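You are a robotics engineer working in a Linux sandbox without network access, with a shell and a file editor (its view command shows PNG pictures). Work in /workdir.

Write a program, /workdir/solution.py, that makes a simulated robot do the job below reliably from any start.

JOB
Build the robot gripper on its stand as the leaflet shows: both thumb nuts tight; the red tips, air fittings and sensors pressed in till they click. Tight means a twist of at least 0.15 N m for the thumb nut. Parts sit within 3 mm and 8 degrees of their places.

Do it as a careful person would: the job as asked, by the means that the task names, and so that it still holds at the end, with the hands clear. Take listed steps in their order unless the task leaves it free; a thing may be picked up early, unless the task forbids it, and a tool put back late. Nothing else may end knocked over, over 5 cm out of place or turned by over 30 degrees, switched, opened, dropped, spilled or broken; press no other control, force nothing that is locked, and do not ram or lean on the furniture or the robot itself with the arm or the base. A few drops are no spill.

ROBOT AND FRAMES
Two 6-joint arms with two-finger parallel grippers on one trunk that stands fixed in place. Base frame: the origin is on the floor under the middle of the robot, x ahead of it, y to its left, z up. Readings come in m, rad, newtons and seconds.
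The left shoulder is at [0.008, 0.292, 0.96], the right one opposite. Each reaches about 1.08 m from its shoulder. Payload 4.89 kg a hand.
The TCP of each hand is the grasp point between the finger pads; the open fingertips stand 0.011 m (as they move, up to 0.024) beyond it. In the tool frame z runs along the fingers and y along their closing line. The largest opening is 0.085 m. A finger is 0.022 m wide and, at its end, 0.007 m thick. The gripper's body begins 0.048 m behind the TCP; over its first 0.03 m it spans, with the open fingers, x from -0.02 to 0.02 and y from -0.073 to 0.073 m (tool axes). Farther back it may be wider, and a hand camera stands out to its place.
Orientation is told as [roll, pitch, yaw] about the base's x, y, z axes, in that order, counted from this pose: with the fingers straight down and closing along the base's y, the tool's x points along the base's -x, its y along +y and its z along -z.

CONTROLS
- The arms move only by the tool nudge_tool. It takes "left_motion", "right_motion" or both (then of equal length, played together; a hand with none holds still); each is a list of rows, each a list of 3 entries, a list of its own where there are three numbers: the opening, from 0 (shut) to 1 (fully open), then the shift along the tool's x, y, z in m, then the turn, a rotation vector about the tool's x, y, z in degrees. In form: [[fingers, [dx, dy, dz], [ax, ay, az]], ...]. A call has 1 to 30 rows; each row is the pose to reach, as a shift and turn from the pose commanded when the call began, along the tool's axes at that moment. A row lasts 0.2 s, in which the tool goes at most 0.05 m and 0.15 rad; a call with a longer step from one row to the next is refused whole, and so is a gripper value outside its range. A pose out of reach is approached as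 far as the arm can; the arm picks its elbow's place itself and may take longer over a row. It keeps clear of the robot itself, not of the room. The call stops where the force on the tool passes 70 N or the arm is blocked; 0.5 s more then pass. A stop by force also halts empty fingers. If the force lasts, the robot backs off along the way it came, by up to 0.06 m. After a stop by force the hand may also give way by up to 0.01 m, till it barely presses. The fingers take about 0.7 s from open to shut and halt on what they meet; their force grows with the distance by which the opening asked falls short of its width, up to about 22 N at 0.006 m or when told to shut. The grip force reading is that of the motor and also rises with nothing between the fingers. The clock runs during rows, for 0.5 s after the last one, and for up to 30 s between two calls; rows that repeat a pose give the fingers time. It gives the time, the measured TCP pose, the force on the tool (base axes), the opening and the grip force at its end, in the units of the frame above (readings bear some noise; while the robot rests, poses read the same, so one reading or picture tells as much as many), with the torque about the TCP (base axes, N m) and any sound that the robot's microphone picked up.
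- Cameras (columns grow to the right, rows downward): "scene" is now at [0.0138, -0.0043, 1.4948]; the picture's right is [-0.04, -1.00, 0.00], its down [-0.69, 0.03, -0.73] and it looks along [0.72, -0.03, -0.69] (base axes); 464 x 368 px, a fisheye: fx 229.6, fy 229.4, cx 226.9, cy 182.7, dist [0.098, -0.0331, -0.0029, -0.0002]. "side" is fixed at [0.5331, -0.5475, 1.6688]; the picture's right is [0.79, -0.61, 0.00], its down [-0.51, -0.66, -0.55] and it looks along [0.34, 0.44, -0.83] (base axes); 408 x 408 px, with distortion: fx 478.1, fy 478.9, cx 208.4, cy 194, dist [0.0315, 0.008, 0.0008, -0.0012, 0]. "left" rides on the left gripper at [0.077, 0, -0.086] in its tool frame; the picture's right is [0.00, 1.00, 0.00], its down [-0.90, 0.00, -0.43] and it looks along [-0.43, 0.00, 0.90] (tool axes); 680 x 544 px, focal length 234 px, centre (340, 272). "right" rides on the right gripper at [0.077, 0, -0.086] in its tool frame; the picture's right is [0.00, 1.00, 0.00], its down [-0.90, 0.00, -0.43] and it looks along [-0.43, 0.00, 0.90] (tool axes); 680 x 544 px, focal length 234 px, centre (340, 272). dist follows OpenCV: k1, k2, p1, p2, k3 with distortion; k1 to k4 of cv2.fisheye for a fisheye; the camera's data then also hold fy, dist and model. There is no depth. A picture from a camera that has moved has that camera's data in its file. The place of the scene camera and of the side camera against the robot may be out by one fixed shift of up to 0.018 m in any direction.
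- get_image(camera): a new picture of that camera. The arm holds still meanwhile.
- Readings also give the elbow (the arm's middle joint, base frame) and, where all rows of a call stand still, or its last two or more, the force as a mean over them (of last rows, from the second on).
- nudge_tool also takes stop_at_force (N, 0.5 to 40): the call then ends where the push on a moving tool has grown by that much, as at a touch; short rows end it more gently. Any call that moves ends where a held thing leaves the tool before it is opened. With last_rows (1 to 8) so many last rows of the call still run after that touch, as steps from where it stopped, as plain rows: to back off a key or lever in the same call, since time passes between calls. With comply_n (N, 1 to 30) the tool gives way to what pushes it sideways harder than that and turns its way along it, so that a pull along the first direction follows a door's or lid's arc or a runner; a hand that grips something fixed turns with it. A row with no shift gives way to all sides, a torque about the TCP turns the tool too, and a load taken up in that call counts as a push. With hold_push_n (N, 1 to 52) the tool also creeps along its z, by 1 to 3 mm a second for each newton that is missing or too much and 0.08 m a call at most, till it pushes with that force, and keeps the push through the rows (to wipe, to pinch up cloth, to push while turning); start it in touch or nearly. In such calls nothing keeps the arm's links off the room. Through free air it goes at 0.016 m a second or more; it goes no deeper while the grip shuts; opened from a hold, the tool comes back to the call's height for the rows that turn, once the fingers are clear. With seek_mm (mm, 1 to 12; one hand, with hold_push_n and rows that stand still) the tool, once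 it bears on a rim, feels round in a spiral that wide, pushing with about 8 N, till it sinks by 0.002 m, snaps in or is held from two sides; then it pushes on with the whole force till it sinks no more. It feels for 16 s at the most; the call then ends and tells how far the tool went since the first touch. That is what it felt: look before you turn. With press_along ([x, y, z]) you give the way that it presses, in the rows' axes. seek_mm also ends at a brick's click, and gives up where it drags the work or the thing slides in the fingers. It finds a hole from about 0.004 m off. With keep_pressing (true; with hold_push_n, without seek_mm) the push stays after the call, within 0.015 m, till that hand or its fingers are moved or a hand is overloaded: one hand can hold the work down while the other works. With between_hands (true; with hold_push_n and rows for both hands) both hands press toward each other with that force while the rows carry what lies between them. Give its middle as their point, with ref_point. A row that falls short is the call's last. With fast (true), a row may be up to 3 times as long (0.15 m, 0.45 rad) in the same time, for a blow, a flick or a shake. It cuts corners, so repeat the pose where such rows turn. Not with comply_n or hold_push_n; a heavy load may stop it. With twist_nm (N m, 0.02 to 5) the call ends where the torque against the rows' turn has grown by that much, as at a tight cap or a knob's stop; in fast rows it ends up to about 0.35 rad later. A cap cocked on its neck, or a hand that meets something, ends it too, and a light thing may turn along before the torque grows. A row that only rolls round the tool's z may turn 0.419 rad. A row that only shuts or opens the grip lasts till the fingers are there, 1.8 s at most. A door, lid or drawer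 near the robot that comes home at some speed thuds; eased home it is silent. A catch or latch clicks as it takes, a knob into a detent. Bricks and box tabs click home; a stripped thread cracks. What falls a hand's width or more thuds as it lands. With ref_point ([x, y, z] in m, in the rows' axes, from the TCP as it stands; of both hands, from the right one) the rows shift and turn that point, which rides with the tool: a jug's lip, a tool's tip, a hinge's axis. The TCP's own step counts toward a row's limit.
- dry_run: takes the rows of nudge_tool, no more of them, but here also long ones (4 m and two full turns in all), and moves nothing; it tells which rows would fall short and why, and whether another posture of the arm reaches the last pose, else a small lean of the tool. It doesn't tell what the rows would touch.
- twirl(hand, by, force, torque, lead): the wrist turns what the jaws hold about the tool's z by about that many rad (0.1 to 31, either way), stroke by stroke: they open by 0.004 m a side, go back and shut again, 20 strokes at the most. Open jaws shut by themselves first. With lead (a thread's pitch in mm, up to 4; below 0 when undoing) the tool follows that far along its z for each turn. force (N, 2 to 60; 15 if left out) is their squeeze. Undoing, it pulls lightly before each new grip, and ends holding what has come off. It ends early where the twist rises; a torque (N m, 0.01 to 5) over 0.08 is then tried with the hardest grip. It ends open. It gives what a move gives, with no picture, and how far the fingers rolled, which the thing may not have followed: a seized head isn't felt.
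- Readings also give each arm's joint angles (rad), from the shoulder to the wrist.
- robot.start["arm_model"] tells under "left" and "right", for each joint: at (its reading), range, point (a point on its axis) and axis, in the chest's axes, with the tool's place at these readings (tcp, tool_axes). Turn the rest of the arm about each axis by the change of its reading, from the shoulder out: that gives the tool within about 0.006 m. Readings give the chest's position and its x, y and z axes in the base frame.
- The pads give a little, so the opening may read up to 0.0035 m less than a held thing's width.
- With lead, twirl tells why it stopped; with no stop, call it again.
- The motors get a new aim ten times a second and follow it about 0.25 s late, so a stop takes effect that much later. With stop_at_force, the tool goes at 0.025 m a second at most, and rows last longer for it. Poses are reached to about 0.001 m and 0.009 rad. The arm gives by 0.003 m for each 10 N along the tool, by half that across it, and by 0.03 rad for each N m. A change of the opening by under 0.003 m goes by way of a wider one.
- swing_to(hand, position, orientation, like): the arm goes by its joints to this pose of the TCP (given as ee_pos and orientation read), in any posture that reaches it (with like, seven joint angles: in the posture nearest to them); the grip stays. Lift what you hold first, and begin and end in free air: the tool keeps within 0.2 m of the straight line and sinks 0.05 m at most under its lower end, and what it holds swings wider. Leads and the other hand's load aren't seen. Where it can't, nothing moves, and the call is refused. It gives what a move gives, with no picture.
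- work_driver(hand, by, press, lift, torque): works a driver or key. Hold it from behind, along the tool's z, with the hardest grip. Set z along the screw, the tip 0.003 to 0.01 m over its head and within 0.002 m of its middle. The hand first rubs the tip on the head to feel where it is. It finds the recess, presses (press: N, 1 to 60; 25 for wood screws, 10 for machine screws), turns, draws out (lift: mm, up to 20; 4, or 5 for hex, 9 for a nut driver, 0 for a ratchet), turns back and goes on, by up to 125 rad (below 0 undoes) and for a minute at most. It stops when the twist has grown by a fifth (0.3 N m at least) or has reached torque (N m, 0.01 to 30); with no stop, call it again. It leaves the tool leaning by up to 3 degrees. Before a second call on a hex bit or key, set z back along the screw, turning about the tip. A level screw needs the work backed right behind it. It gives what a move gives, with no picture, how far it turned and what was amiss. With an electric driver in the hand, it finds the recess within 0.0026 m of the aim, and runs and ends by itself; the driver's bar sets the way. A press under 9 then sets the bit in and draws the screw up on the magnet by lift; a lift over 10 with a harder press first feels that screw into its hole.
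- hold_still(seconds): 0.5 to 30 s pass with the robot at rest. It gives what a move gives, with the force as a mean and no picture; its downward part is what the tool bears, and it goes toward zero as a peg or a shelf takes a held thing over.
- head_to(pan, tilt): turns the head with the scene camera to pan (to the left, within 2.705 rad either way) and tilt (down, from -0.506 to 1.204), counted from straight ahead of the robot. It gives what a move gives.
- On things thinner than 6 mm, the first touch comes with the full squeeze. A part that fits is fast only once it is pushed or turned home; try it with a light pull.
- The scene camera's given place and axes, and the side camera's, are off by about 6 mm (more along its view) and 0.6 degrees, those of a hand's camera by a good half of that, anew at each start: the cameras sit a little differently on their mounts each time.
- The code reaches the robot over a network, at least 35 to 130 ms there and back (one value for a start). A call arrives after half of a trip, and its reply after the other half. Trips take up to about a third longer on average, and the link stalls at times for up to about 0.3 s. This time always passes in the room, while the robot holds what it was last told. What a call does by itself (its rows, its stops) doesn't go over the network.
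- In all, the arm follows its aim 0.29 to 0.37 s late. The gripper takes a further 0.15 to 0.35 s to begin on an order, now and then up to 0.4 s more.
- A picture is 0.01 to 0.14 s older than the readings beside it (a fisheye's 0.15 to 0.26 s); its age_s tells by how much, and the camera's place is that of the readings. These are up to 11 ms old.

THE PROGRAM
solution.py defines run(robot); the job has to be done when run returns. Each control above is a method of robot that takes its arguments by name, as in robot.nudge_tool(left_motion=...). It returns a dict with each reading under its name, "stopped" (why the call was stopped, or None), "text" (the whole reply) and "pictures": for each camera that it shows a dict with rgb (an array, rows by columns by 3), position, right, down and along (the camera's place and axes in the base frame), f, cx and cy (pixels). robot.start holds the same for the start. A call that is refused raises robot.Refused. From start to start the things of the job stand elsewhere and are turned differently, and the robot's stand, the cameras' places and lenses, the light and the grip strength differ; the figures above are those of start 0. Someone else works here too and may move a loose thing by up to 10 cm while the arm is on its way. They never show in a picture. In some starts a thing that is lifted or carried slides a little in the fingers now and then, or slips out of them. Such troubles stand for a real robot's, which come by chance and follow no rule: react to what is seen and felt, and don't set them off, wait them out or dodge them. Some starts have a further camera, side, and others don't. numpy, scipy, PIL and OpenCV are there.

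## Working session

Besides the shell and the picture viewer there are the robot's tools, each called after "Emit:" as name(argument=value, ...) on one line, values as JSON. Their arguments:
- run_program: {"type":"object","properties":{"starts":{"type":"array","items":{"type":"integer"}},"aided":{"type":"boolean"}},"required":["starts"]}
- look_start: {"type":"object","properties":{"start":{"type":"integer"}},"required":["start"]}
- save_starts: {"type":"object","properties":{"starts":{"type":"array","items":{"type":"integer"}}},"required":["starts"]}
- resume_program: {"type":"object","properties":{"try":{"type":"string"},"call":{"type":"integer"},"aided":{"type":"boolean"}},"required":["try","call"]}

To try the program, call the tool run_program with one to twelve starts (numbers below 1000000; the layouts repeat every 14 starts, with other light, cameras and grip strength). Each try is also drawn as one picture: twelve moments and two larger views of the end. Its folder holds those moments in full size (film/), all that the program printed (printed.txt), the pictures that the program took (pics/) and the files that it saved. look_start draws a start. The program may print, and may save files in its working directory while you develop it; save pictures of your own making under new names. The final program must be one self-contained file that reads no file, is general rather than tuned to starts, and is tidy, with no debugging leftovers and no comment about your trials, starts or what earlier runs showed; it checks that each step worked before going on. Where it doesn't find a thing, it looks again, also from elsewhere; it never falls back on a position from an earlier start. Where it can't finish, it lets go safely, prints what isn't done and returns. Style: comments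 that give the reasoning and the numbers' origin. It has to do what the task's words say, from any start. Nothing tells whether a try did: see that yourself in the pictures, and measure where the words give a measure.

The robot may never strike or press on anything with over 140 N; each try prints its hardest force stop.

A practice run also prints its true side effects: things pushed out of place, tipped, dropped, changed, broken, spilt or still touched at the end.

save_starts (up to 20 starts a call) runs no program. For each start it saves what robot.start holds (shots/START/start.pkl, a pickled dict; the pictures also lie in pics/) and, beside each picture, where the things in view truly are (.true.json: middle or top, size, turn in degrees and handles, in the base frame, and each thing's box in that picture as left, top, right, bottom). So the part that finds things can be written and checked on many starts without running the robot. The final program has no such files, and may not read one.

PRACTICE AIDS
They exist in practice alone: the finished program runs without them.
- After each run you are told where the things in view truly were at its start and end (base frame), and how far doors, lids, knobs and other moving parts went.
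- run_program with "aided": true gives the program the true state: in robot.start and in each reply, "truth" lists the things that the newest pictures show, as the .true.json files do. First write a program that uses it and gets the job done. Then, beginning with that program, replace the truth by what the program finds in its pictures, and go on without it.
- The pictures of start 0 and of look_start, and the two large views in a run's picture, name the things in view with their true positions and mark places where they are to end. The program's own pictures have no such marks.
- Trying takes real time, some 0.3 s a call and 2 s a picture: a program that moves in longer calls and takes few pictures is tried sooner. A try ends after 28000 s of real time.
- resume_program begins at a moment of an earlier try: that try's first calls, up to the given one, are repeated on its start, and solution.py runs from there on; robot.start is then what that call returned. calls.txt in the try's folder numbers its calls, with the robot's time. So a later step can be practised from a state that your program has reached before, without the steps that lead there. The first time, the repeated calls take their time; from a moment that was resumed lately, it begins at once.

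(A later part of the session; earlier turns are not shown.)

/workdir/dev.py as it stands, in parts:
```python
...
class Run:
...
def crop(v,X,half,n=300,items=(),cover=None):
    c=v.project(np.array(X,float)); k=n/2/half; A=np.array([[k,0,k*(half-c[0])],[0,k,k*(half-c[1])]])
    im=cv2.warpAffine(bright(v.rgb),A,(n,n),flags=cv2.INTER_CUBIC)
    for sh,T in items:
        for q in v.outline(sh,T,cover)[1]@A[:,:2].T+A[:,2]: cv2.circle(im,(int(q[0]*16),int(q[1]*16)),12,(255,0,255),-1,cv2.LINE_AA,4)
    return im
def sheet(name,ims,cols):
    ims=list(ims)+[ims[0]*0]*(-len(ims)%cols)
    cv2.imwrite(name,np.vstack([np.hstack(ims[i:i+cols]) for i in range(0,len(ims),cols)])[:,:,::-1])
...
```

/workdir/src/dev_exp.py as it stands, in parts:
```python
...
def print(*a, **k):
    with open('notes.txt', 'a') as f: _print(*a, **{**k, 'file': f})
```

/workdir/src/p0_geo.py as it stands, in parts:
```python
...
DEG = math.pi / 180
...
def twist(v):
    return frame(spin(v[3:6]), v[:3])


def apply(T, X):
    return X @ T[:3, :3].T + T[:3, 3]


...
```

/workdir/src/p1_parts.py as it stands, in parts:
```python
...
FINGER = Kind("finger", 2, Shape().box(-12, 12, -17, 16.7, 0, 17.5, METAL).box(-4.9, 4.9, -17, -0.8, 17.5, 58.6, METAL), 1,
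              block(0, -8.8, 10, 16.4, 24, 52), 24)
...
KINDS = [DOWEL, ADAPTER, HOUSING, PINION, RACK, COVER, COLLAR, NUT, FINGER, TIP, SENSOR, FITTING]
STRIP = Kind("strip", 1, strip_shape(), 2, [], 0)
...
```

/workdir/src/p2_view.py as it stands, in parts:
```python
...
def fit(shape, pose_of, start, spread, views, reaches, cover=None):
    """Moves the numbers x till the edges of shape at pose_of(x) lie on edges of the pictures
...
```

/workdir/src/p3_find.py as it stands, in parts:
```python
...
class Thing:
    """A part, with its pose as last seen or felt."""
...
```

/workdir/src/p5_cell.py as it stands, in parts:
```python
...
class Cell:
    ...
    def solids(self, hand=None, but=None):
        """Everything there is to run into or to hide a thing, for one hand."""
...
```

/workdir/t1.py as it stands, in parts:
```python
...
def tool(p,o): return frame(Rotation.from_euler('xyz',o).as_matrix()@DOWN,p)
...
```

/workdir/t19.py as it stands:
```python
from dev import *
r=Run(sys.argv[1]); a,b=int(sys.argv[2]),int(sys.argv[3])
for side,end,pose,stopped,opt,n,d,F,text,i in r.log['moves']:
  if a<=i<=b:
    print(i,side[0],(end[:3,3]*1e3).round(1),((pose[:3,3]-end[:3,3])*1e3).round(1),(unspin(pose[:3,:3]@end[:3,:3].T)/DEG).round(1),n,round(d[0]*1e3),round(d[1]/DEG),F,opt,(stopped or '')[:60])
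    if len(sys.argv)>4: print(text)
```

Emit:
run_program(starts=[7,1,3,10])

```text
start 7: the program ran to its end; ended at 1211 s after 403 calls; force stops 0; side effects: none; picture: runs/014_start7/film.png
truly, at the start (base frame, m): adapter plate middle [0.801, 0.272, 0.747], turned -120.0 degrees; gripper housing middle [0.919, 0.258, 0.758], turned -132.0 degrees; pinion middle [0.661, 0.377, 0.75], turned -15.0 degrees; cover plate middle [0.687, 0.304, 0.756], turned -136.0 degrees; short dowel middle [0.519, -0.013, 0.754], turned 54.0 degrees; toothed rack middle [0.747, 0.41, 0.757], turned 41.0 degrees; spacer collar middle [0.468, 0.088, 0.744], turned -16.0 degrees; gripper finger middle [0.578, -0.193, 0.77], turned -59.0 degrees; short dowel middle [0.589, -0.267, 0.754], turned -48.0 degrees; toothed rack middle [1.014, 0.235, 0.757], turned -161.0 degrees; spacer collar middle [0.814, 0.14, 0.744], turned -177.0 degrees; gripper finger middle [0.593, 0.259, 0.77], turned 23.0 degrees; thumb nut middle [0.539, 0.087, 0.749], turned -116.0 degrees; finger tip middle [0.457, -0.13, 0.751], turned 103.0 degrees; air fitting middle [0.623, 0.047, 0.759], turned -120.0 degrees; jaw sensor middle [0.486, -0.053, 0.764], turned -126.0 degrees
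truly, at the end (base frame, m): adapter plate middle [0.719, 0.145, 0.777], turned 45.0 degrees; gripper housing middle [0.718, 0.145, 0.802], turned -135.0 degrees; pinion middle [0.718, 0.145, 0.812], turned -37.0 degrees; cover plate middle [0.718, 0.145, 0.818], turned -135.0 degrees; short dowel middle [0.703, 0.129, 0.768], turned 69.0 degrees; toothed rack middle [0.729, 0.135, 0.819], turned -135.0 degrees; spacer collar middle [0.751, 0.178, 0.826], turned 5.0 degrees; gripper finger middle [0.726, 0.164, 0.853], turned 45.0 degrees; short dowel middle [0.734, 0.161, 0.768], turned -2.0 degrees; toothed rack middle [0.707, 0.156, 0.819], turned 45.0 degrees; spacer collar middle [0.684, 0.111, 0.826], turned 34.0 degrees; gripper finger middle [0.71, 0.127, 0.853], turned -135.0 degrees; thumb nut middle [0.751, 0.178, 0.84], turned -140.0 degrees; finger tip middle [0.659, 0.324, 0.748], turned 51.0 degrees; air fitting middle [0.655, 0.102, 0.807], turned -109.0 degrees; jaw sensor middle [0.761, 0.208, 0.808], turned -30.0 degrees

start 1: the program ran to its end; ended at 586 s after 274 calls; force stops 0; side effects: none; picture: runs/014_start1/film.png
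truly, at the start (base frame, m): adapter plate middle [0.663, 0.104, 0.747], turned -103.0 degrees; gripper housing middle [0.866, 0.324, 0.758], turned -89.0 degrees; pinion middle [1.102, 0.39, 0.75], turned 127.0 degrees; cover plate middle [0.685, 0.25, 0.756], turned -103.0 degrees; short dowel middle [0.725, -0.153, 0.754], turned -160.0 degrees; toothed rack middle [0.747, 0.403, 0.757], turned -178.0 degrees; spacer collar middle [0.975, -0.176, 0.744], turned -108.0 degrees; gripper finger middle [0.68, 0.001, 0.77], turned 37.0 degrees; short dowel middle [0.816, 0.018, 0.754], turned 94.0 degrees; toothed rack middle [0.913, 0.449, 0.757], turned -17.0 degrees; spacer collar middle [0.736, -0.195, 0.744], turned -50.0 degrees; gripper finger middle [1.014, -0.24, 0.77], turned 101.0 degrees; thumb nut middle [0.921, 0.098, 0.749], turned -66.0 degrees; finger tip middle [0.777, 0.221, 0.751], turned -43.0 degrees; air fitting middle [0.804, -0.1, 0.759], turned 86.0 degrees; jaw sensor middle [0.801, -0.053, 0.764], turned 103.0 degrees
truly, at the end (base frame, m): adapter plate middle [0.855, 0.109, 0.777], turned -90.0 degrees; gripper housing middle [0.855, 0.11, 0.802], turned -90.0 degrees; pinion middle [0.856, 0.11, 0.812], turned 142.0 degrees; cover plate middle [0.809, 0.238, 0.758], turned -111.0 degrees; short dowel middle [0.855, 0.132, 0.768], turned 137.0 degrees; toothed rack middle [0.871, 0.11, 0.819], turned -90.0 degrees; spacer collar middle [0.975, -0.176, 0.744], turned -108.0 degrees; gripper finger middle [0.68, 0.001, 0.77], turned 37.0 degrees; short dowel middle [0.855, 0.088, 0.768], turned 5.0 degrees; toothed rack middle [0.84, 0.11, 0.819], turned 90.0 degrees; spacer collar middle [0.736, -0.195, 0.744], turned -50.0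 degrees; gripper finger middle [1.014, -0.24, 0.77], turned 101.0 degrees; thumb nut middle [0.921, 0.098, 0.749], turned -66.0 degrees; finger tip middle [0.777, 0.221, 0.751], turned -43.0 degrees; air fitting middle [0.804, -0.1, 0.759], turned 86.0 degrees; jaw sensor middle [0.801, -0.053, 0.764], turned 103.0 degrees
EXC l.search(step.kind, near)
    ~~~~~~~~~~~^^^^^^^^^^^^^^^^^
  File "solution.py", line 1108, in search
    raise Trouble(f"a {kind.name} was not found")
<run_path>.Trouble: a cover plate was not found

start 3: the program ran to its end; ended at 1196 s after 392 calls; force stops 0; side effects: none; picture: runs/014_start3/film.png
truly, at the start (base frame, m): adapter plate middle [1.04, 0.487, 0.747], turned 63.0 degrees; gripper housing middle [0.903, 0.392, 0.758], turned -103.0 degrees; pinion middle [0.917, 0.524, 0.75], turned 79.0 degrees; cover plate middle [0.763, 0.327, 0.756], turned -61.0 degrees; short dowel middle [0.671, 0.017, 0.754], turned 103.0 degrees; toothed rack middle [0.677, 0.362, 0.757], turned 98.0 degrees; spacer collar middle [1.064, -0.103, 0.744], turned 9.0 degrees; gripper finger middle [0.684, 0.133, 0.77], turned -154.0 degrees; short dowel middle [0.94, 0.068, 0.754], turned -34.0 degrees; toothed rack middle [0.828, 0.534, 0.757], turned 7.0 degrees; spacer collar middle [0.73, -0.163, 0.744], turned -157.0 degrees; gripper finger middle [0.746, 0.184, 0.77], turned -127.0 degrees; thumb nut middle [0.748, 0.064, 0.749], turned 55.0 degrees; finger tip middle [0.797, -0.155, 0.751], turned 168.0 degrees; air fitting middle [0.859, -0.145, 0.759], turned 140.0 degrees; jaw sensor middle [0.881, -0.021, 0.764], turned -59.0 degrees
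truly, at the end (base frame, m): adapter plate middle [0.855, 0.16, 0.777], turned 90.0 degrees; gripper housing middle [0.855, 0.16, 0.802], turned 90.0 degrees; pinion middle [0.855, 0.159, 0.812], turned 51.0 degrees; cover plate middle [0.855, 0.16, 0.818], turned -90.0 degrees; short dowel middle [0.855, 0.182, 0.768], turned 43.0 degrees; toothed rack middle [0.871, 0.159, 0.819], turned -90.0 degrees; spacer collar middle [0.855, 0.114, 0.826], turned 156.0 degrees; gripper finger middle [0.848, 0.178, 0.853], turned 90.0 degrees; short dowel middle [0.855, 0.138, 0.768], turned -67.0 degrees; toothed rack middle [0.84, 0.159, 0.819], turned 90.0 degrees; spacer collar middle [0.856, 0.207, 0.826], turned -147.0 degrees; gripper finger middle [0.863, 0.14, 0.853], turned -91.0 degrees; thumb nut middle [0.855, 0.113, 0.84], turned 80.0 degrees; finger tip middle [0.797, -0.155, 0.751], turned 168.0 degrees; air fitting middle [0.859, -0.145, 0.759], turned 140.0 degrees; jaw sensor middle [0.881, -0.021, 0.764], turned -59.0 degrees
EXC  cell.search(step.kind, near)
    ~~~~~~~~~~~^^^^^^^^^^^^^^^^^
  File "solution.py", line 1108, in search
    raise Trouble(f"a {kind.name} was not found")
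<run_path>.Trouble: a red tip was not found

start 10: the program ran to its end; ended at 106 s after 53 calls; force stops 0; side effects: none; picture: runs/014_start10/film.png
truly, at the start (base frame, m): adapter plate middle [0.92, 0.399, 0.747], turned 72.0 degrees; gripper housing middle [0.989, 0.193, 0.758], turned -138.0 degrees; pinion middle [1.051, 0.096, 0.75], turned 173.0 degrees; cover plate middle [0.854, 0.234, 0.756], turned -136.0 degrees; short dowel middle [0.647, -0.308, 0.754], turned 161.0 degrees; toothed rack middle [0.956, 0.284, 0.757], turned -131.0 degrees; spacer collar middle [0.904, 0.105, 0.744], turned 82.0 degrees; gripper finger middle [0.671, 0.261, 0.77], turned -52.0 degrees; short dowel middle [0.674, -0.272, 0.754], turned 71.0 degrees; toothed rack middle [1.074, 0.323, 0.757], turned 144.0 degrees; spacer collar middle [0.644, 0.016, 0.744], turned -95.0 degrees; gripper finger middle [0.731, 0.151, 0.77], turned -54.0 degrees; thumb nut middle [0.597, -0.13, 0.749], turned 118.0 degrees; finger tip middle [0.603, 0.183, 0.751], turned -149.0 degrees; air fitting middle [0.595, -0.036, 0.759], turned 170.0 degrees; jaw sensor middle [0.471, -0.077, 0.764], turned -58.0 degrees
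truly, at the end (base frame, m): adapter plate middle [0.92, 0.399, 0.747], turned 72.0 degrees; gripper housing middle [0.989, 0.193, 0.758], turned -138.0 degrees; cover plate middle [0.854, 0.234, 0.756], turned -136.0 degrees; short dowel middle [0.647, -0.308, 0.754], turned 161.0 degrees; toothed rack middle [0.956, 0.284, 0.757], turned -131.0 degrees; spacer collar middle [0.904, 0.105, 0.744], turned 82.0 degrees; gripper finger middle [0.671, 0.261, 0.77], turned -52.0 degrees; short dowel middle [0.674, -0.272, 0.754], turned 71.0 degrees; toothed rack middle [1.074, 0.323, 0.757], turned 144.0 degrees; spacer collar middle [0.644, 0.016, 0.744], turned -95.0 degrees; gripper finger middle [0.731, 0.151, 0.77], turned -54.0 degrees; thumb nut middle [0.597, -0.13, 0.749], turned 118.0 degrees; finger tip middle [0.603, 0.183, 0.751], turned -149.0 degrees; air fitting middle [0.595, -0.036, 0.759], turned 170.0 degrees; jaw sensor middle [0.471, -0.077, 0.764], turned -58.0 degrees; thumb nut middle [0.645, 0.124, 0.749], turned 21.0 degrees
EXC rry(goal, step.rise + 12 * MM, step.steepest)
  File "solution.py", line 1278, in next_carry
    raise Trouble(f"no hand can take the {self.kind.name}")
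<run_path>.Trouble: no hand can take the dowel
```

```bash
cd /workdir; cat runs/014_start7/notes.txt | grep -v '####\| near \| above ' | sed -n '42,200p' | cut -c1-210
```

```text
[134] push None [ 0.3  0.5 -0.   0.1  0.3  0.2] [-3.6  0.5  8.6] 
[135] push None [ 0.3  0.5 -0.   0.1  0.2  0.2] [-3.2  0.2  8.8] 
[139] == rack left True 0.2 (0.0, 0.0, -4.0) 16.8
[141] hover 39 0.77 [ 0.32 -0.16  0.  ] 0.39
[142] down None [-0.4 -0.2  0.9 -0.1  0.1 -0.1]
[143] shut 12.2 [-0.3 -0.   1.   0.   0.2 -0.1] [ 0.5  1.1 -0.1] 26.5
[149] enter None [-0.4 -0.4  8.6 -0.2  0.1  0.1] [ 0.3 -0.3 -0.1]
[150] push None [ 0.  -0.2  0.2 -0.2 -0.   0.1] [0.6 0.9 2. ] 
[151] push None [-0.  -0.2  0.2 -0.2 -0.   0.1] [-0.8  0.4  6.7] 
[155] == rack left False 0.87 (1.0, 0.52, 0.0, 1.0) 12.06
[157] hover 42 0.8 [-0.4  -0.23  0.  ] 0.2
[158] down None [ 1.1 -0.9  1.7  0.1  0.  -0.3]
[159] shut 16.1 [ 1.1 -0.8  1.8  0.   0.  -0.3] [ 0.3 -0.2  0.8] 25.0
[164] enter stopped in row 6: FORCE [ 0.5  0.3  0.2 -0.  -0.1 -0.3] [ 0.1 -0.3  0.5]
[168] == rack left True 0.2 (0.0, 0.0, -4.0) 16.8
[170] hover 45 0.67 [-0.14  0.29  0.  ] 0.37
[171] down None [ 0.9 -1.2 -0.4  0.1  0.   0.1]
[172] shut 12.0 [ 0.9 -1.2 -0.4  0.1  0.   0.1] [ 0.1 -0.2  0.2] 25.8
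[178] enter None [0.  0.8 7.3 0.2 0.1 0.1] [ 0.1 -0.6 -1.5]
[179] push None [ 0.3  0.8 -0.1  0.2  0.1  0.1] [-1.9  0.7  4.4] 
[180] push None [ 0.4  0.6 -0.1  0.1 -0.1  0.1] [ 0.5 -0.2  4.7] 
[184] == cover plate left True 0.04 (0.0, 0.0, 0.0) 1.8
[186] hover 48 0.67 [ 0.38 -0.12  0.  ] 0.05
[187] down None [ 0.1  0.2 -2.2 -0.1 -0.1 -0.3]
[188] shut 56.1 [ 0.   0.3 -2.1 -0.2  0.  -0.3] [0.  0.1 1.2] 26.7
[193] enter None [-0.3  0.4 24.4 -0.   0.2  0.1] [ 1.2 -0.5 -1.6]
[194] push None [-0.5  0.3 14.8 -0.   0.2  0.1] [-0.3 -0.4 -1.8] 
[195] push None [ 0.7  0.1  0.1 -0.2 -0.2  0.1] [-2.7  1.   5.6] 
[196] push None [ 0.7  0.2  0.1 -0.1 -0.1  0.1] [ 0.4 -0.5  6. ] 
[200] == collar left True 0.39 (0.0, 0.0, 0.0) 1.6
[202] hover 51 0.85 [-0.19  0.22  0.  ] 0.0
[203] down None [ 1.   0.9 -0.2 -0.1  0.1 -0.2]
[204] shut 16.0 [ 1.1  1.  -0.1 -0.1  0.1 -0.2] [ 0.1  0.7 -0.2] 22.7
[210] enter None [-0.6 -0.8 18.  -0.1  0.1  0.1] [ 0.4  0.  -1. ]
[211] push None [-0.5 -0.7  7.7 -0.1  0.1  0.1] [ 0.2  0.6 -0.1] 
[212] push None [-0.4 -0.6  5.4  0.   0.   0.2] [-1.2  0.2  8.2] 
[213] push None [-0.3 -0.7 -0.4 -0.1  0.   0.1] [-2.2  1.1  8.3] 
[214] push None [-0.2 -0.7 -0.4 -0.1  0.   0.1] [-2.3  1.3  9. ] 
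[218] == collar left True 0.24 (0.0, 0.0, 0.0) 1.6
[220] hover 54 0.92 [0.53 0.08 0.  ] 0.0
[221] down None [-0.1  2.1  0.5  0.2  0.  -0.4]
[222] shut 15.3 [-0.1  1.7  1.7  0.2  0.  -0.4] [ 0.9 -0.4  0.1] 24.2
[227] enter None [-0.1  0.4 17.   0.1 -0.2 -0.1] [ 0.1 -0.1  0.7]
[228] push None [ 0.   0.1  7.1  0.1 -0.2 -0.1] [-0.5 -0.7 -0.8] 
[229] push None [ 0.1  0.2 -0.1  0.1 -0.3 -0.2] [-2.5  0.3  7.7] 
[230] push None [ 0.1  0.2 -0.1  0.1 -0.3 -0.2] [-2.9  1.3  8.3] 
[234] == thumb nut right True 0.04 (0.0, 0.0, 0.0) 6.5
[237] hover 57 0.77 [-0.61  0.32  0.  ] 0.0
[238] down None [ 1.2  0.   1.3 -0.2  0.4 -0.2]
[239] shut 21.3 [ 1.2 -0.1  1.4 -0.2  0.4 -0.2] [-0.3 -0.1  0. ] 25.0
[244] enter None [ 0.8  0.1  8.5 -0.3  0.3 -0. ] [-0.3  0.6 -0.4]
[245] push None [ 0.3  0.1  6.1 -0.3  0.4  0. ] [-5.3 -2.   9.2] 
[246] push None [ 0.5  0.1  6.1 -0.4  0.4  0. ] [-4.9 -2.5  8.2] 
[247] twirl None [  -0.4   -0.6    3.3   -0.6    0.6 -149.9] 31.9 [0.02, 0.0, 0.01] fingers rolled: 18.326 | strokes: 7
[248] twirl None [  -0.3   -0.7    1.6    0.3    0.5 -149.3] 31.9 [-0.01, 0.03, 0.02] fingers rolled: 15.708 | strokes: 6
[249] twirl the twist at the wrist rose to the torque asked for [  0.5  -0.2   0.8   0.1   0.3 -45.1] 31.9 [0.0, 0.01, -0.01] fingers rolled: 4.433 | strokes: 4
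[253] == thumb nut left True 0.01 (0.0, 0.0, 0.0) 6.5
[256] hover 60 0.87 [0.56 0.2  0.  ] 0.0
[257] down None [-1.5  0.5 -0.  -0.   0.3  0.1]
[258] shut 20.9 [-1.5  0.6 -0.  -0.   0.3  0.1] [ 0.2  0.5 -0.8] 24.3
[263] enter None [-0.4  0.4  9.2 -0.1  0.2  0.1] [ 1.6 -2.6 -0.2]
[264] push None [ 0.1 -0.1  6.1 -0.3 -0.1  0.1] [ 1.  -2.1  9.4] 
[265] push None [ 0.1 -0.1  6.1 -0.1 -0.1  0.1] [ 1.9 -3.4  7. ] 
[266] twirl None [  -0.3   -0.2    2.9    0.1    0.2 -140.2] 32.0 [0.03, 0.02, -0.01] fingers rolled: 18.151 | strokes: 7
[267] twirl None [  -1.1   -0.8    2.2   -0.2   -0.7 -140.2] 32.0 [0.04, 0.04, 0.06] fingers rolled: 15.708 | strokes: 6
[268] twirl the twist at the wrist rose to the torque asked for [ 1.9 -0.7  0.6 -0.4 -0.9 -1.7] 32.6 [0.01, -0.02, -0.01] fingers rolled: 9.704 | strokes: 8
[272] == finger left True 0.03 (0.0, 0.0, 0.0) 24.6
[274] hover 63 0.79 [0.13 0.14 0.  ] 0.71
[275] down None [-0.8 -0.1 -1.1  0.1 -0.2  0. ]
[276] shut 16.2 [-0.7 -0.2 -0.9  0.1 -0.2  0. ] [ 0.  -0.8 -0.8] 23.9
[282] enter None [-0.   0.4  9.6 -0.2  0.2  0.1] [-0.9 -0.2 -0.6]
[283] push None [-0.2  0.3  0.4 -0.2  0.2  0.1] [-0.5  0.3  0.1] 
[284] push None [ 0.3  0.3  0.2 -0.1 -0.2  0. ] [-1.7 -2.   6.3] 
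[288] == finger left True -0.0 (0.0, 0.0, 0.0) 24.6
[290] hover 66 0.77 [ 0.39 -0.57  0.  ] 1.07
[291] down None [ 0.5 -0.1 -1.1 -0.1  0.4 -0. ]
[292] shut 16.2 [ 0.4 -0.1 -1.   0.   0.  -0. ] [ 0.4 -0.1  0.3] 26.1
[298] enter None [-0.1  0.1  9.2  0.3  0.1 -0.2] [-0.3 -0.2  0. ]
[299] push None [-0.1  0.   0.3  0.3  0.1 -0.2] [-0.1 -0.1  2.4] 
[300] push None [-0.1 -0.   0.3  0.4  0.  -0.2] [1.1 1.  6.9] 
[304] == red tip left True 0.01 (0.0, 0.0, 0.0) 3.0
[306] hover 69 0.91 [-0.04 -0.06  0.  ] 2.92
[307] down None [-1.1 -1.5 -1.3 -0.3  0.   0.3]
[308] shut 22.8 [-1.1 -1.5 -1.4 -0.3  0.   0.3] [ 0.3 -0.9 -0.2] 25.1
[313] enter stopped in row 7: FORCE [-0.5  0.7 15.2 -0.2  0.1  0.1] [0.  1.2 1. ]
[314] seek None [-0.1  1.8 14.7 -0.1  0.  -1.1] [-1.6 -1.2  9.1] the left tool went since the first touch: [0.0, 0.0013, 0.0]
[315] push None [ 0.4  1.6 14.3 -0.3  0.1  0.1] [-3.  -0.6 21.9] 
[319] == red tip left True 0.01 (0.0, 0.0, 0.0) 3.0
[321] hover 72 0.91 [-0.08 -0.25  0.  ] 1.18
[322] down None [-0.7  0.  -0.1  0.1  0.3  0.2]
[323] shut 23.3 [-0.8  0.  -0.2  0.2 -0.2  0.2] [-2.1 -0.1  0. ] 27.4
[329] enter stopped in row 7: FORCE [ 0.8  0.3 15.2 -0.1 -0.1 -0.2] [ 0.1 -0.6  0.4]
[330] seek None [-0.5  0.6 15.  -0.  -0.4 -0.6] [1.2 0.2 7.4] the left tool went since the first touch: [-0.0014, 0.0004, 0.0]
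[331] push None [ 0.5  0.  14.1 -0.2 -0.8  0.3] [ 0.4 -0.3 20.8] 
[335] == air fitting right True 0.05 (0.0, 0.0, 0.0) 25.2
[338] hover 75 0.8 [-0.22  0.21  0.  ] 0.0
[339] down None [-3.4  0.8 -0.5  0.2 -0.1  0.3]
[340] shut 13.4 [-3.4  0.8 -0.6  0.2 -0.1  0.3] [-0.4  0.4  0.8] 23.8
[345] enter None [-0.4  0.2  7.8 -0.   0.   0.2] [ 0.  -0.4 -0.4]
[346] push None [-0.5 -0.  -1.7  0.   0.1  0.2] [ 0.9 -1.3  0.8] heard: snap
[347] push None [-0.3 -0.1 -2.6  0.  -0.4  0.2] [-1.6 -5.7 18.1] 
[351] == air fitting left True 0.06 (0.0, 0.0, 0.0) 25.2
[354] hover 78 0.79 [ 0.89 -0.26  0.  ] 0.0
[355] down None [ 0.9  0.1 -0.4  0.3  0.9 -0.1]
[356] shut 13.5 [ 0.8  0.1 -0.4  0.3  0.9 -0.1] [ 0.5 -0.5 -0.2] 22.8
[361] enter stopped in row 7: FORCE [-0.1 -0.2 11.3  0.2  0.6 -0.1] [-0.1  0.1 -1. ]
[362] seek stopped in row 3: it sank and bears again, or is held from two sides; the commanded pose is now the measured one [-0.3  0.1 -1.   0.1  0.3 -0.1] [0.1 0.  0.1] the left tool went since the first touch
[363] push None [-0.2  0.3 -1.9  0.2  0.2 -0.1] [-5.6  2.4 18.4] 
[367] == sensor right True 0.31 (0.0, 0.0, 7.5) 27.1
[370] hover 81 0.71 [-0.51  0.51  0.  ] 0.0
[371] down None [ 0.4 -1.5 -2.9  0.2  0.5 -0.1]
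[372] shut 13.6 [ 1.3 -1.3 -3.1  0.2  0.5 -0.1] [ 0.1 -0.3 -0.7] 25.1
[377] enter None [-0.3  0.4 16.6  0.   0.4  0. ] [1.1 0.3 0.4]
[378] push None [-0.  -0.1  7.7  0.1  0.1  0. ] [3.3 0.8 1.2] 
[379] push None [ 0.3  0.4 -0.6  0.4  0.   0. ] [-1.4 -4.1 18.8] heard: snap
[380] push None [ 0.5  0.5 -1.   0.3 -0.1  0. ] [-1.6 -2.7 19.8] 
[384] == sensor left True 0.32 (0.0, 0.0, -7.5) 27.1
[387] hover 84 0.69 [ 0.58 -0.04  0.  ] 0.0
[388] down None [ 0.3  0.8  0.8 -0.   0.2  0.1]
[389] shut 13.4 [ 0.3  0.8  0.8 -0.   0.2  0.1] [0.3 0.5 0.2] 25.3
[395] enter None [ 0.5  0.6 15.2 -0.4 -0.   0.2] [-0.1 -0.9 -0.3]
[396] push None [ 0.6  0.5  5.7 -0.3 -0.   0.2] [ 0.4 -0.4  2.2] 
[397] push None [ 0.3  0.3  1.6 -0.4 -0.1  0.1] [-4.2  0.9 17.1] heard: snap
[398] push None [ 0.1  0.4 -1.8 -0.4 -0.   0.1] [-3.5  0.4 17.4] 
[399] push None [ 0.2  0.3 -2.9 -0.4 -0.1  0.1] [-4.1  1.  18.7] 
```

```bash
cd /workdir && grep -A22 'step 7 ' runs/014_start1/notes.txt | cut -c1-190; grep -B1 -A1 'TROUBLE\|seek' runs/014_start1/notes.txt | head -20 | cut -c1-190; echo; grep -A14 'step 14 ' runs/014_start3/notes.txt | cut -c1-190;  grep 'TROUBLE\|seek\|twirl' runs/014_start3/notes.txt | cut -c1-190; echo; head -3 runs/014_start10/notes.txt; cat > t18.py <<'E'
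from dev import *
r=Run(sys.argv[1]); K={k.name:k for k in KINDS}; ims=[]
for (n,k,H) in r.log['held']:
  if k in sys.argv[2:]:
    v=r[n]; T=v.tool@H; ims+=[crop(v,T[:3,3],45,400,[(K[k].shape,T)])]
    n2,_,G,fin=[a for a in r.log['after'] if a[0]==n+1][0]; ims+=[crop(r[n2],G[:3,3],70,400)]
sheet('v/a.png',ims,4)
E
python3 t18.py 014_start7 'red tip' finger
```

```text
[193] #### step 7 t 65.0 cpu 72.98
[193] == cover plate left True 0.06 (0.0, 0.0, 0.0) 1.8
[195] hover 53 0.75 [ 0.35 -0.21  0.  ] 0.23
[196] down None [-0.2  0.6  0.2 -0.  -0.1  0.2]
[197] shut 56.0 [-0.2  0.6  0.3 -0.  -0.1  0.2] [-0.1 -0.1  0.7] 31.9
[200] TROUBLE left arm stopped in row 6 (left hand): the held thing left the tool; the commanded pose is now the measured one
Traceback (most recent call last):
  File "solution.py", line 1431, in mount
    self.deliver(thing, carry, self.pick(thing, carry), step)
    ~~~~~~~~~~~~^^^^^^^^^^^^^^^^^^^^^^^^^^^^^^^^^^^^^^^^^^^^^
  File "solution.py", line 1381, in deliver
    self.cell.travel(hand, raised(tool, rise + 12 * MM), thing)
    ~~~~~~~~~~~~~~~~^^^^^^^^^^^^^^^^^^^^^^^^^^^^^^^^^^^^^^^^^^^
  File "solution.py", line 955, in travel
    self.move(hand, goal, held)
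    ~~~~~~~~~^^^^^^^^^^^^^^^^^^
  File "solution.py", line 961, in move
    hand.follow(self.route(hand, goal, self.solids(hand, held), balls))
    ~~~~~~~~~~~^^^^^^^^^^^^^^^^^^^^^^^^^^^^^^^^^^^^^^^^^^^^^^^^^^^^^^^^
  File "solution.py", line 872, in follow
    raise Trouble(f"{self.side} arm {stopped}")
<run_path>.Trouble: left arm stopped in row 6 (left hand): the held thing left the tool; the commanded pose is now the measured one

[106] shut 56.0 [ 0.2 -0.6 -1.4 -0.1  0.1  0.2] [-2.2  0.4  3.1] 31.8
[108] TROUBLE left arm stopped in row 8 (left hand): the held thing left the tool; the commanded pose is now the measured one
[117] found [('housing', array([869.47, 323.74, 753.12]), array([0., 0., 1.]))]
--
[126] enter stopped in row 7: FORCE [ 1.1 -0.1 56.3  0.1  0.2  0.2] [-0.7 -0.4 -5.6]
[127] seek stopped in row 3: it sank and bears again, or is held from two sides; the commanded pose is now the measured one [ 0.2 -0.3 -0.   0.2 -0.1  0.5] [-0.2  0.5 -2.3] the left tool wen
[128] push None [ 0.4 -0.4 -0.   0.1 -0.1  0.5] [-1.6 -0.5  3.8] 
--
[197] shut 56.0 [-0.2  0.6  0.3 -0.  -0.1  0.2] [-0.1 -0.1  0.7] 31.9
[200] TROUBLE left arm stopped in row 6 (left hand): the held thing left the tool; the commanded pose is now the measured one
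Traceback (most recent call last):

[310] #### step 14 t 468.3 cpu 90.71
[310] == red tip left True 0.03 (0.0, 0.0, 0.0) 3.0
[312] hover 72 0.91 [-0.01 -0.23  0.  ] 1.36
[313] down None [ 1.2 -0.4 -2.  -0.2  0.  -0. ]
[314] shut 23.2 [ 1.2 -0.4 -2.  -0.2  0.  -0. ] [-0.3  0.4  0.1] 34.0
[317] above [ 0.2  0.6 27.1 -0.2 -0.1  0.2] [-0.6  0.   0.2] 23.2
[318] near [ 0.1 -0.7 17.5 -0.2 -0.1  0.3]
[319] enter stopped in row 7: FORCE [-0.7 -0.8 14.9 -0.2 -0.1  0.3] [ 0.  -0.4  0.1]
[320] seek None [ 0.7 -0.7 14.6 -0.1 -0.2 -0.6] [-0.9 -0.3  7.4] the left tool went since the first touch: [0.0011, 0.0002, 0.0]
[321] push None [ 1.  -1.  14.4 -0.2 -0.5 -0.1] [ 0.6  0.  21.7] 
[323] TROUBLE left arm fell short of its aim
Traceback (most recent call last):
  File "solution.py", line 1431, in mount
    self.deliver(thing, carry, self.pick(thing, carry), step)
    ~~~~~~~~~~~~^^^^^^^^^^^^^^^^^^^^^^^^^^^^^^^^^^^^^^^^^^^^^
[62] seek stopped in row 3: it sank and bears again, or is held from two sides; the commanded pose is now the measured one [ 0.4 -0.8 -0.1  0.1  0.1  0. ] [0.  0.3 0.8] the left tool went si
[107] seek stopped in row 3: it sank and bears again, or is held from two sides; the commanded pose is now the measured one [ 0.1  0.5 -0.1  0.1 -0.1  0.1] [ 0.4  0.  -0.4] the left tool wen
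[158] seek stopped in row 3: it sank and bears again, or is held from two sides; the commanded pose is now the measured one [ 0.8  0.7  0.1 -0.   0.  -0.1] [-0.6  1.   0.2] the left tool wen
[255] twirl None [ -0.4  -0.1   3.2   0.8   1.2 170.1] 31.7 [0.02, 0.04, -0.02] fingers rolled: 19.024 | strokes: 7
[256] twirl None [  0.9   0.3   1.1   1.    0.2 169.8] 31.7 [-0.01, -0.01, -0.04] fingers rolled: 15.708 | strokes: 6
[257] twirl the twist at the wrist rose to the torque asked for [   0.1    1.     0.1   -0.6   -0.4 -117.9] 31.7 [-0.02, -0.02, -0.03] fingers rolled: 4.416 | strokes: 6
[273] twirl None [  1.    0.6   2.6   1.    0.  170.4] 31.6 [0.02, 0.02, -0.01] fingers rolled: 19.024 | strokes: 7
[274] twirl None [  0.7   0.3  -0.2   0.7  -0.8 170.8] 31.6 [0.02, 0.01, 0.02] fingers rolled: 15.708 | strokes: 6
[275] twirl the twist at the wrist rose to the torque asked for [  -0.2    1.4   -1.1    0.3    0.9 -114.2] 31.6 [0.0, -0.05, 0.04] fingers rolled: 4.433 | strokes: 7
[320] seek None [ 0.7 -0.7 14.6 -0.1 -0.2 -0.6] [-0.9 -0.3  7.4] the left tool went since the first touch: [0.0011, 0.0002, 0.0]
[323] TROUBLE left arm fell short of its aim

[53] missing [] cpu 56.2
[53] #### step 0 t 63.4 cpu 56.2
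Traceback (most recent call last):
```

View /workdir/v/a.png

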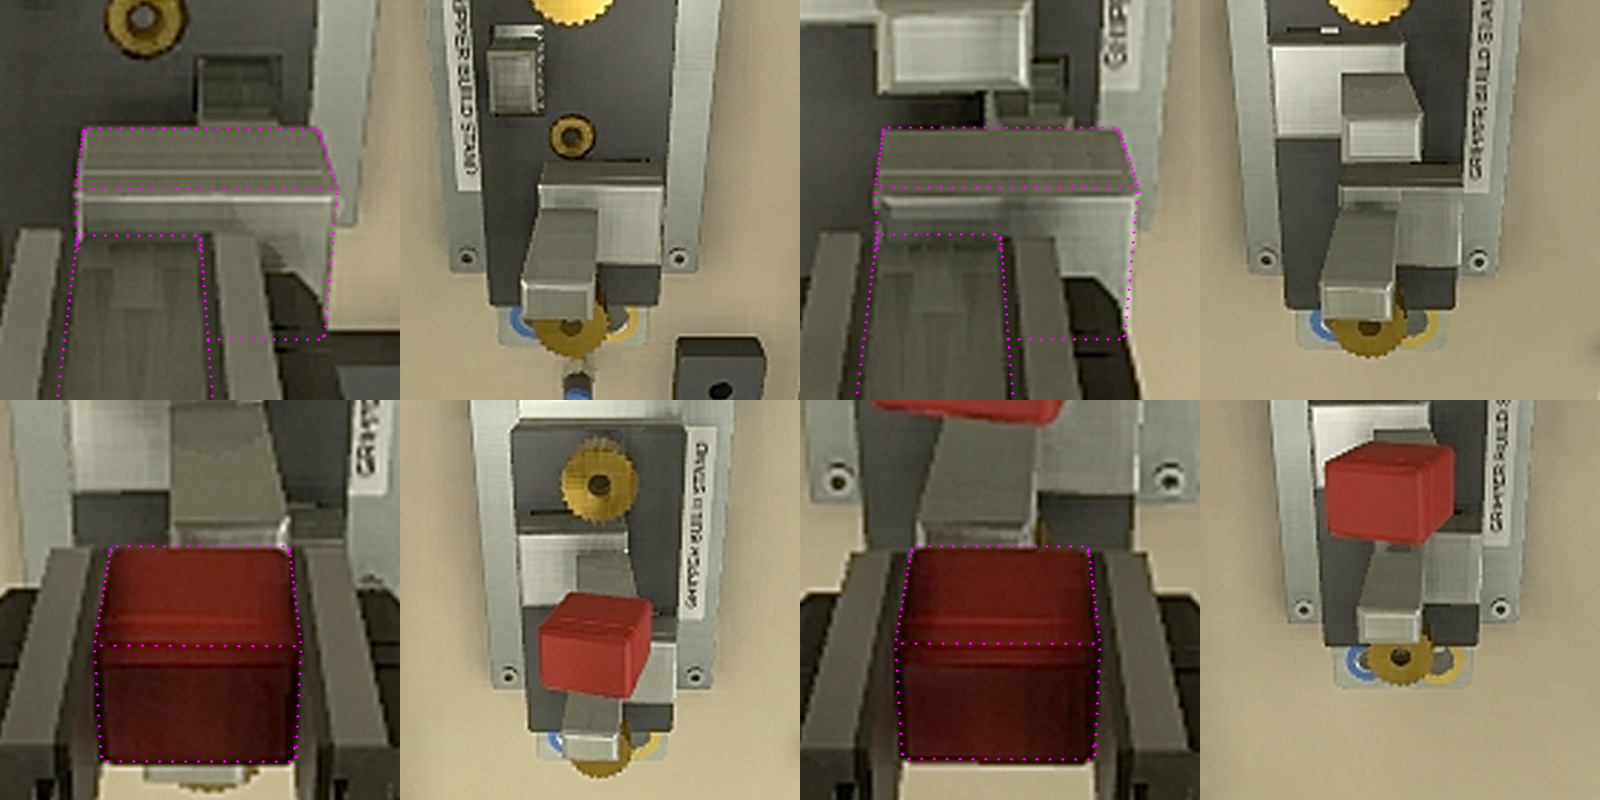

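```bash
cd /workdir && cat > t20.py <<'E'
from dev import *
K={k.name:k for k in KINDS+[STRIP]}; ims=[]
for d in ('014_start7','014_start3'):
    r=Run(d); S=r.log['states'][14]; things=[Thing(K[k],np.array(p)) for k,p,m in S['things'] if m]
    for n,k,G,fin in r.log['after']:
        if k=='finger' and fin:
            cover=np.concatenate([t.solids() for t in things if t.kind is not FINGER]); V=[r[n]]
            for spread in ([.002,.002,1e-5,.05,.02,.02],[.001,.001,.001,.05,.05,.05]):
                x,f=fit(FINGER.shape,lambda x:G@twist(x),np.zeros(6),spread,V,(6,4,3,2,2),cover); T=G@twist(x)
                print(d,n,x[:3]*1e3,x[3:]/DEG,round(f,2),'top',apply(inv(r.stand)@T,np.array([0,-.0088,.06]))*1e3)
            ims+=[crop(r[n],G[:3,3]+[0,0,.03],55,400,[(FINGER.shape,G)],cover),crop(r[n],G[:3,3]+[0,0,.03],55,400,[(FINGER.shape,T)],cover)]
sheet('v/a.png',ims,4)
E
python3 t20.py; python3 t19.py 014_start3 320 325
```

```text
014_start7 65 [-0.036  0.268  0.   ] [2.695 0.291 0.066] 0.88 top [ 19.379  -2.694 142.019]
014_start7 65 [-0.197  0.252  0.439] [2.666 0.203 0.043] 0.88 top [ 19.123  -2.679 142.464]
014_start7 68 [0.4   0.216 0.   ] [ 2.798  0.648 -0.278] 0.74 top [-20.126   2.854 141.995]
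014_start7 68 [-0.038  0.209  0.57 ] [ 2.794  1.404 -0.37 ] 0.75 top [-20.459   2.859 142.553]
014_start3 68 [-0.091  0.503  0.   ] [ 2.43  -0.046  0.628] 0.8 top [ 19.072  -2.183 142.073]
014_start3 68 [0.083 0.486 0.387] [ 2.408 -0.054  0.846] 0.81 top [ 19.275  -2.177 142.464]
014_start3 71 [-1.794  0.344  0.   ] [ 3.055  0.06  -0.049] 0.77 top [-17.361   2.991 141.946]
014_start3 71 [-1.628  0.295  0.364] [2.963 0.109 0.052] 0.77 top [-17.594   2.944 142.329]
320 l [854.  139.2 906.4] [ 1.4  0.  -0.3] [-0.1 -0.2 -0.6] 3 0 0 [-0.9 -0.3  7.4] ['hold_push_n', 'seek_mm', 'press_along'] 
321 l [855.4 139.2 906.1] [ 0.2 -0.2 -0.2] [-0.2 -0.5 -0.1] 8 0 0 [ 0.6  0.  21.7] ['hold_push_n', 'press_along'] 
322 l [855.6 139.  905.9] [0.1 0.1 0.5] [0. 0. 0.] 1 0 0 [-0.4 -0.9 -0.3] [] 
323 l [855.6 139.  946. ] [  3.1   1.2 -14.8] [ 0.   0.5 -0. ] 1 40 0 [-0.3  0.2  0. ] [] 
324 l [858.7 140.2 931.3] [0.  0.  0.3] [ 0.   0.5 -0. ] 1 0 0 [-0.7 -0.9 -0.2] [] 
325 l [848.   81.2 867.5] [-2.2 -1.2  2.9] [0.2 0.3 0.2] 4 88 19 [ 0.6 -0.6 -1.1] [] 
```

View /workdir/v/a.png

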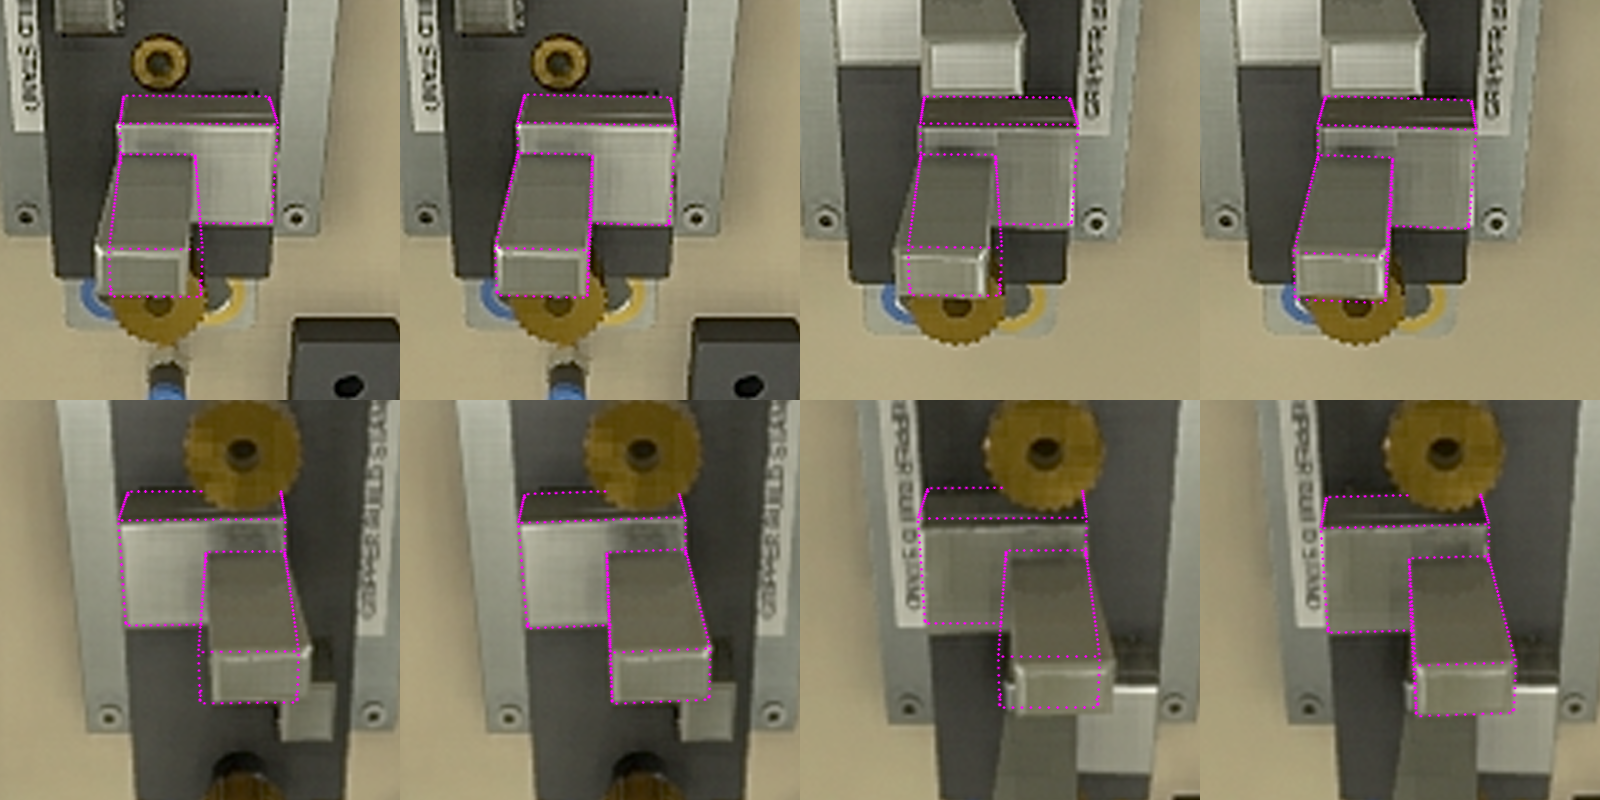

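```bash
cd /workdir && python3 t19.py 014_start3 322 324 1 | grep -v '^right\|^chest\|^head' | cut -c1-200; python3 - <<'E'
from dev import *
for d in ('014_start7','014_start3','014_start1'):
    r=Run(d); E=[]
    for side,end,pose,stopped,opt,n,dd,F,text,i in r.log['moves']:
        e=(pose[:3,3]-end[:3,3])*1e3
        if not stopped and 'hold_push_n' not in opt:
            E.append((n,dd[0]*1e3,norm(e),norm(e[:2]),bool(opt)))
            if norm(e)>4: print(d,i,side,n,round(dd[0]*1e3),e.round(1),F)
    E=np.array(E); print(len(E),'lateral err pct',np.percentile(E[:,3],[50,90,99]),'guarded',np.percentile(E[E[:,4]>0,3],[50,90,99]))
E
```

```text
322 l [855.6 139.  905.9] [0.1 0.1 0.5] [0. 0. 0.] 1 0 0 [-0.4 -0.9 -0.3] [] 
t: 1046.7
left_ee_pos: [0.8557, 0.1391, 0.9064]
left_orientation: [0.009, -0.005, -1.574]
left_wrist_force: [-0.4, -0.9, -0.3]
left_mean force: [0.12, -0.15, 0.1]
left_wrist_torque: [0.03, -0.01, 0.01]
left_width: 0.0303
left_grip_force: 0.0
left_joint angles: [0.18, 0.942, 0.0, 0.789, 1.74, 1.567, -1.395]
left_elbow: [0.3977, 0.3528, 1.2118]
left joints allow a turn about the tool's z of: [1.571, -4.363]
323 l [855.6 139.  946. ] [  3.1   1.2 -14.8] [ 0.   0.5 -0. ] 1 40 0 [-0.3  0.2  0. ] [] 
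t: 1047.7
left_ee_pos: [0.8587, 0.1402, 0.9313]
left_orientation: [0.0, -0.005, -1.574]
left_wrist_force: [-0.3, 0.2, 0.0]
left_wrist_torque: [0.01, -0.02, 0.0]
left_width: 0.0303
left_grip_force: 0.0
left_joint angles: [0.176, 0.946, 0.0, 0.714, 1.662, 1.566, -1.398]
left_elbow: [0.3975, 0.3496, 1.2092]
left joints allow a turn about the tool's z of: [1.571, -4.363]
heard: thud
324 l [858.7 140.2 931.3] [0.  0.  0.3] [ 0.   0.5 -0. ] 1 0 0 [-0.7 -0.9 -0.2] [] 
t: 1049.1
left_ee_pos: [0.8587, 0.1402, 0.9316]
left_orientation: [0.0, -0.005, -1.574]
left_wrist_force: [-0.7, -0.9, -0.2]
left_mean force: [0.37, -0.12, -0.08]
left_wrist_torque: [-0.02, 0.02, -0.01]
left_width: 0.0372
left_grip_force: 0.1
left_joint angles: [0.176, 0.946, 0.0, 0.714, 1.66, 1.566, -1.398]
left_elbow: [0.3967, 0.3504, 1.2093]
left joints allow a turn about the tool's z of: [1.571, -4.363]
014_start7 69 right 1 40 [ 2.   0.8 -5.1] [ 0.8 -0.8  0.5]
014_start7 85 right 1 40 [ 0.  -1.6 -4.1] [ 0.5  0.2 -0.2]
014_start7 88 right 17 714 [-0.5  3.9 -1.7] [ 0.   0.1 -0.5]
014_start7 107 left 7 233 [-0.2 -0.1 -4.2] [-1.2  0.  -0.4]
014_start7 137 left 1 40 [-0.7 -0.9 -4.9] [-0.8 -0.2  0.8]
014_start7 153 left 1 40 [-0.7 -0.2 -5.2] [-0.9 -0.2 -0.7]
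014_start7 198 left 1 40 [-2.5  0.2 -5.1] [-0.6  0.5  0.1]
014_start7 216 left 1 40 [ 0.2  0.  -5.4] [0.7 0.2 0.7]
014_start7 232 left 1 40 [ 1.3  0.1 -4.9] [-0.1  0.4 -0.1]
014_start7 236 right 19 646 [-2.   0.3 -6.6] [-0.5 -0.3 -0.1]
014_start7 286 left 1 40 [-0.7  1.8 -3.5] [ 0.  -0.4  0.1]
014_start7 317 left 1 40 [  0.4   0.2 -10.2] [-0.4 -0.3 -0.6]
014_start7 333 left 1 40 [ -1.5   0.2 -10.1] [0.3 0.3 0.1]
014_start7 336 left 11 426 [2.9 2.  5.6] [ 0.2  0.  -0.3]
014_start7 349 right 1 40 [ -1.    0.9 -10.2] [0.3 0.  0.1]
014_start7 353 left 11 409 [-5.1 -0.4 -2.5] [-0.4 -1.3  0.1]
014_start7 358 left 17 330 [ 1.7 -1.5 -4.2] [ 0.5 -0.4  0.6]
014_start7 365 left 1 40 [ -0.4  -1.8 -10.9] [-0.5  1.1  0.1]
014_start7 369 right 17 681 [-4.   2.5  3.8] [0.5 0.2 0.8]
014_start7 374 right 11 177 [ 2.  -0.6 -4.7] [ 0.2 -0.5 -1.4]
014_start7 382 right 1 40 [ -0.8   0.1 -10.2] [-0.8  0.2  0.1]
014_start7 385 right 15 605 [1.2 1.2 3.8] [-0.2  0.1 -0.3]
014_start7 401 left 1 40 [-1.6  0.2 -8.5] [-0.2  0.8 -0.3]
252 lateral err pct [0.959 1.944 3.816] guarded [0.745 1.55  2.96 ]
014_start3 30 right 10 394 [-3.3  4.1  1.2] [0.1 0.7 1. ]
014_start3 47 left 8 287 [ 3.6 -2.1 -3.5] [-0.5  0.6 -0.8]
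014_start3 49 left 11 425 [-2.5  4.4  1.2] [ 0.4 -0.1 -0.5]
014_start3 65 left 1 40 [-0.9  0.3 -5. ] [-0.9 -0.3  0.1]
014_start3 80 left 1 40 [ 1.9 -1.8 -5.5] [ 1.5  0.1 -0.6]
014_start3 110 left 1 40 [-0.4  1.2 -4.3] [-0.9  0.2 -0.1]
014_start3 145 left 1 40 [-1.2  0.8 -6.7] [-0.5 -0.2 -1. ]
014_start3 193 left 1 40 [-1.2  0.1 -5.3] [-0.6 -0.4  0.1]
014_start3 196 left 13 534 [ 0.7 -4.7  2.2] [ 0.3 -0.6 -0.1]
014_start3 202 right 2 55 [-2.9  0.5 -3.1] [ 0.3  0.4 -0.2]
014_start3 213 left 15 594 [ 1.9  5.2 -2.1] [ 0.4 -0.5 -0.8]
014_start3 241 left 1 40 [-1.6  0.3 -6.1] [-0.4  0.1  0.5]
014_start3 262 left 9 342 [-1.  -5.  -0.6] [ 0.3 -0.1 -1. ]
014_start3 264 left 13 55 [1.1 3.9 1.4] [ 0.4 -0.5  0.2]
014_start3 292 left 1 40 [-1.2  0.1 -4.4] [ 0.  -0.8 -0.2]
014_start3 323 left 1 40 [  3.1   1.2 -14.8] [-0.3  0.2  0. ]
014_start3 327 left 14 67 [-2.8 -1.6  2.5] [0.8 0.3 0.7]
014_start3 333 left 7 186 [-0.2  3.9 -2.9] [-0.9 -0.1 -0.5]
014_start3 335 left 6 205 [-3.6 -1.2  3.9] [0.5 0.6 0.3]
014_start3 337 left 7 169 [ 2.5 -0.2 -3.3] [-0.5 -0.7  0. ]
014_start3 343 left 12 451 [ 3.4  2.5 -1.2] [0.2 0.2 0.3]
014_start3 349 right 15 589 [-1.2  3.4  3.4] [ 0.3  0.2 -0.1]
014_start3 368 right 19 358 [ 3.7  0.9 -1.3] [ 0.2  0.1 -0.7]
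239 lateral err pct [1.322 3.091 5.107] guarded [0.93  1.895 3.703]
014_start1 19 right 8 296 [-3.7  0.2 -2.5] [ 0.9 -0.3 -1.5]
014_start1 66 left 1 40 [ 0.5  1.1 -6. ] [-0.3  0.   1.1]
014_start1 82 left 1 40 [ 1.7  0.7 -4.8] [ 0.5  0.9 -0.2]
014_start1 99 left 1 40 [-0.9  0.  -4.4] [ 0.1 -1.   0.8]
014_start1 133 left 12 274 [-0.6  2.8 -3. ] [0.6 0.7 0.6]
014_start1 160 left 1 40 [ 1.1  1.  -5.4] [-1.2 -0.9  0.5]
014_start1 175 left 1 40 [-1.   1.6 -5.4] [ 0.7  0.5 -0.2]
014_start1 191 left 1 40 [ 0.3 -1.2 -5. ] [-0.9 -0.7  0.3]
165 lateral err pct [0.87  1.999 2.916] guarded [0.789 1.774 2.196]
```

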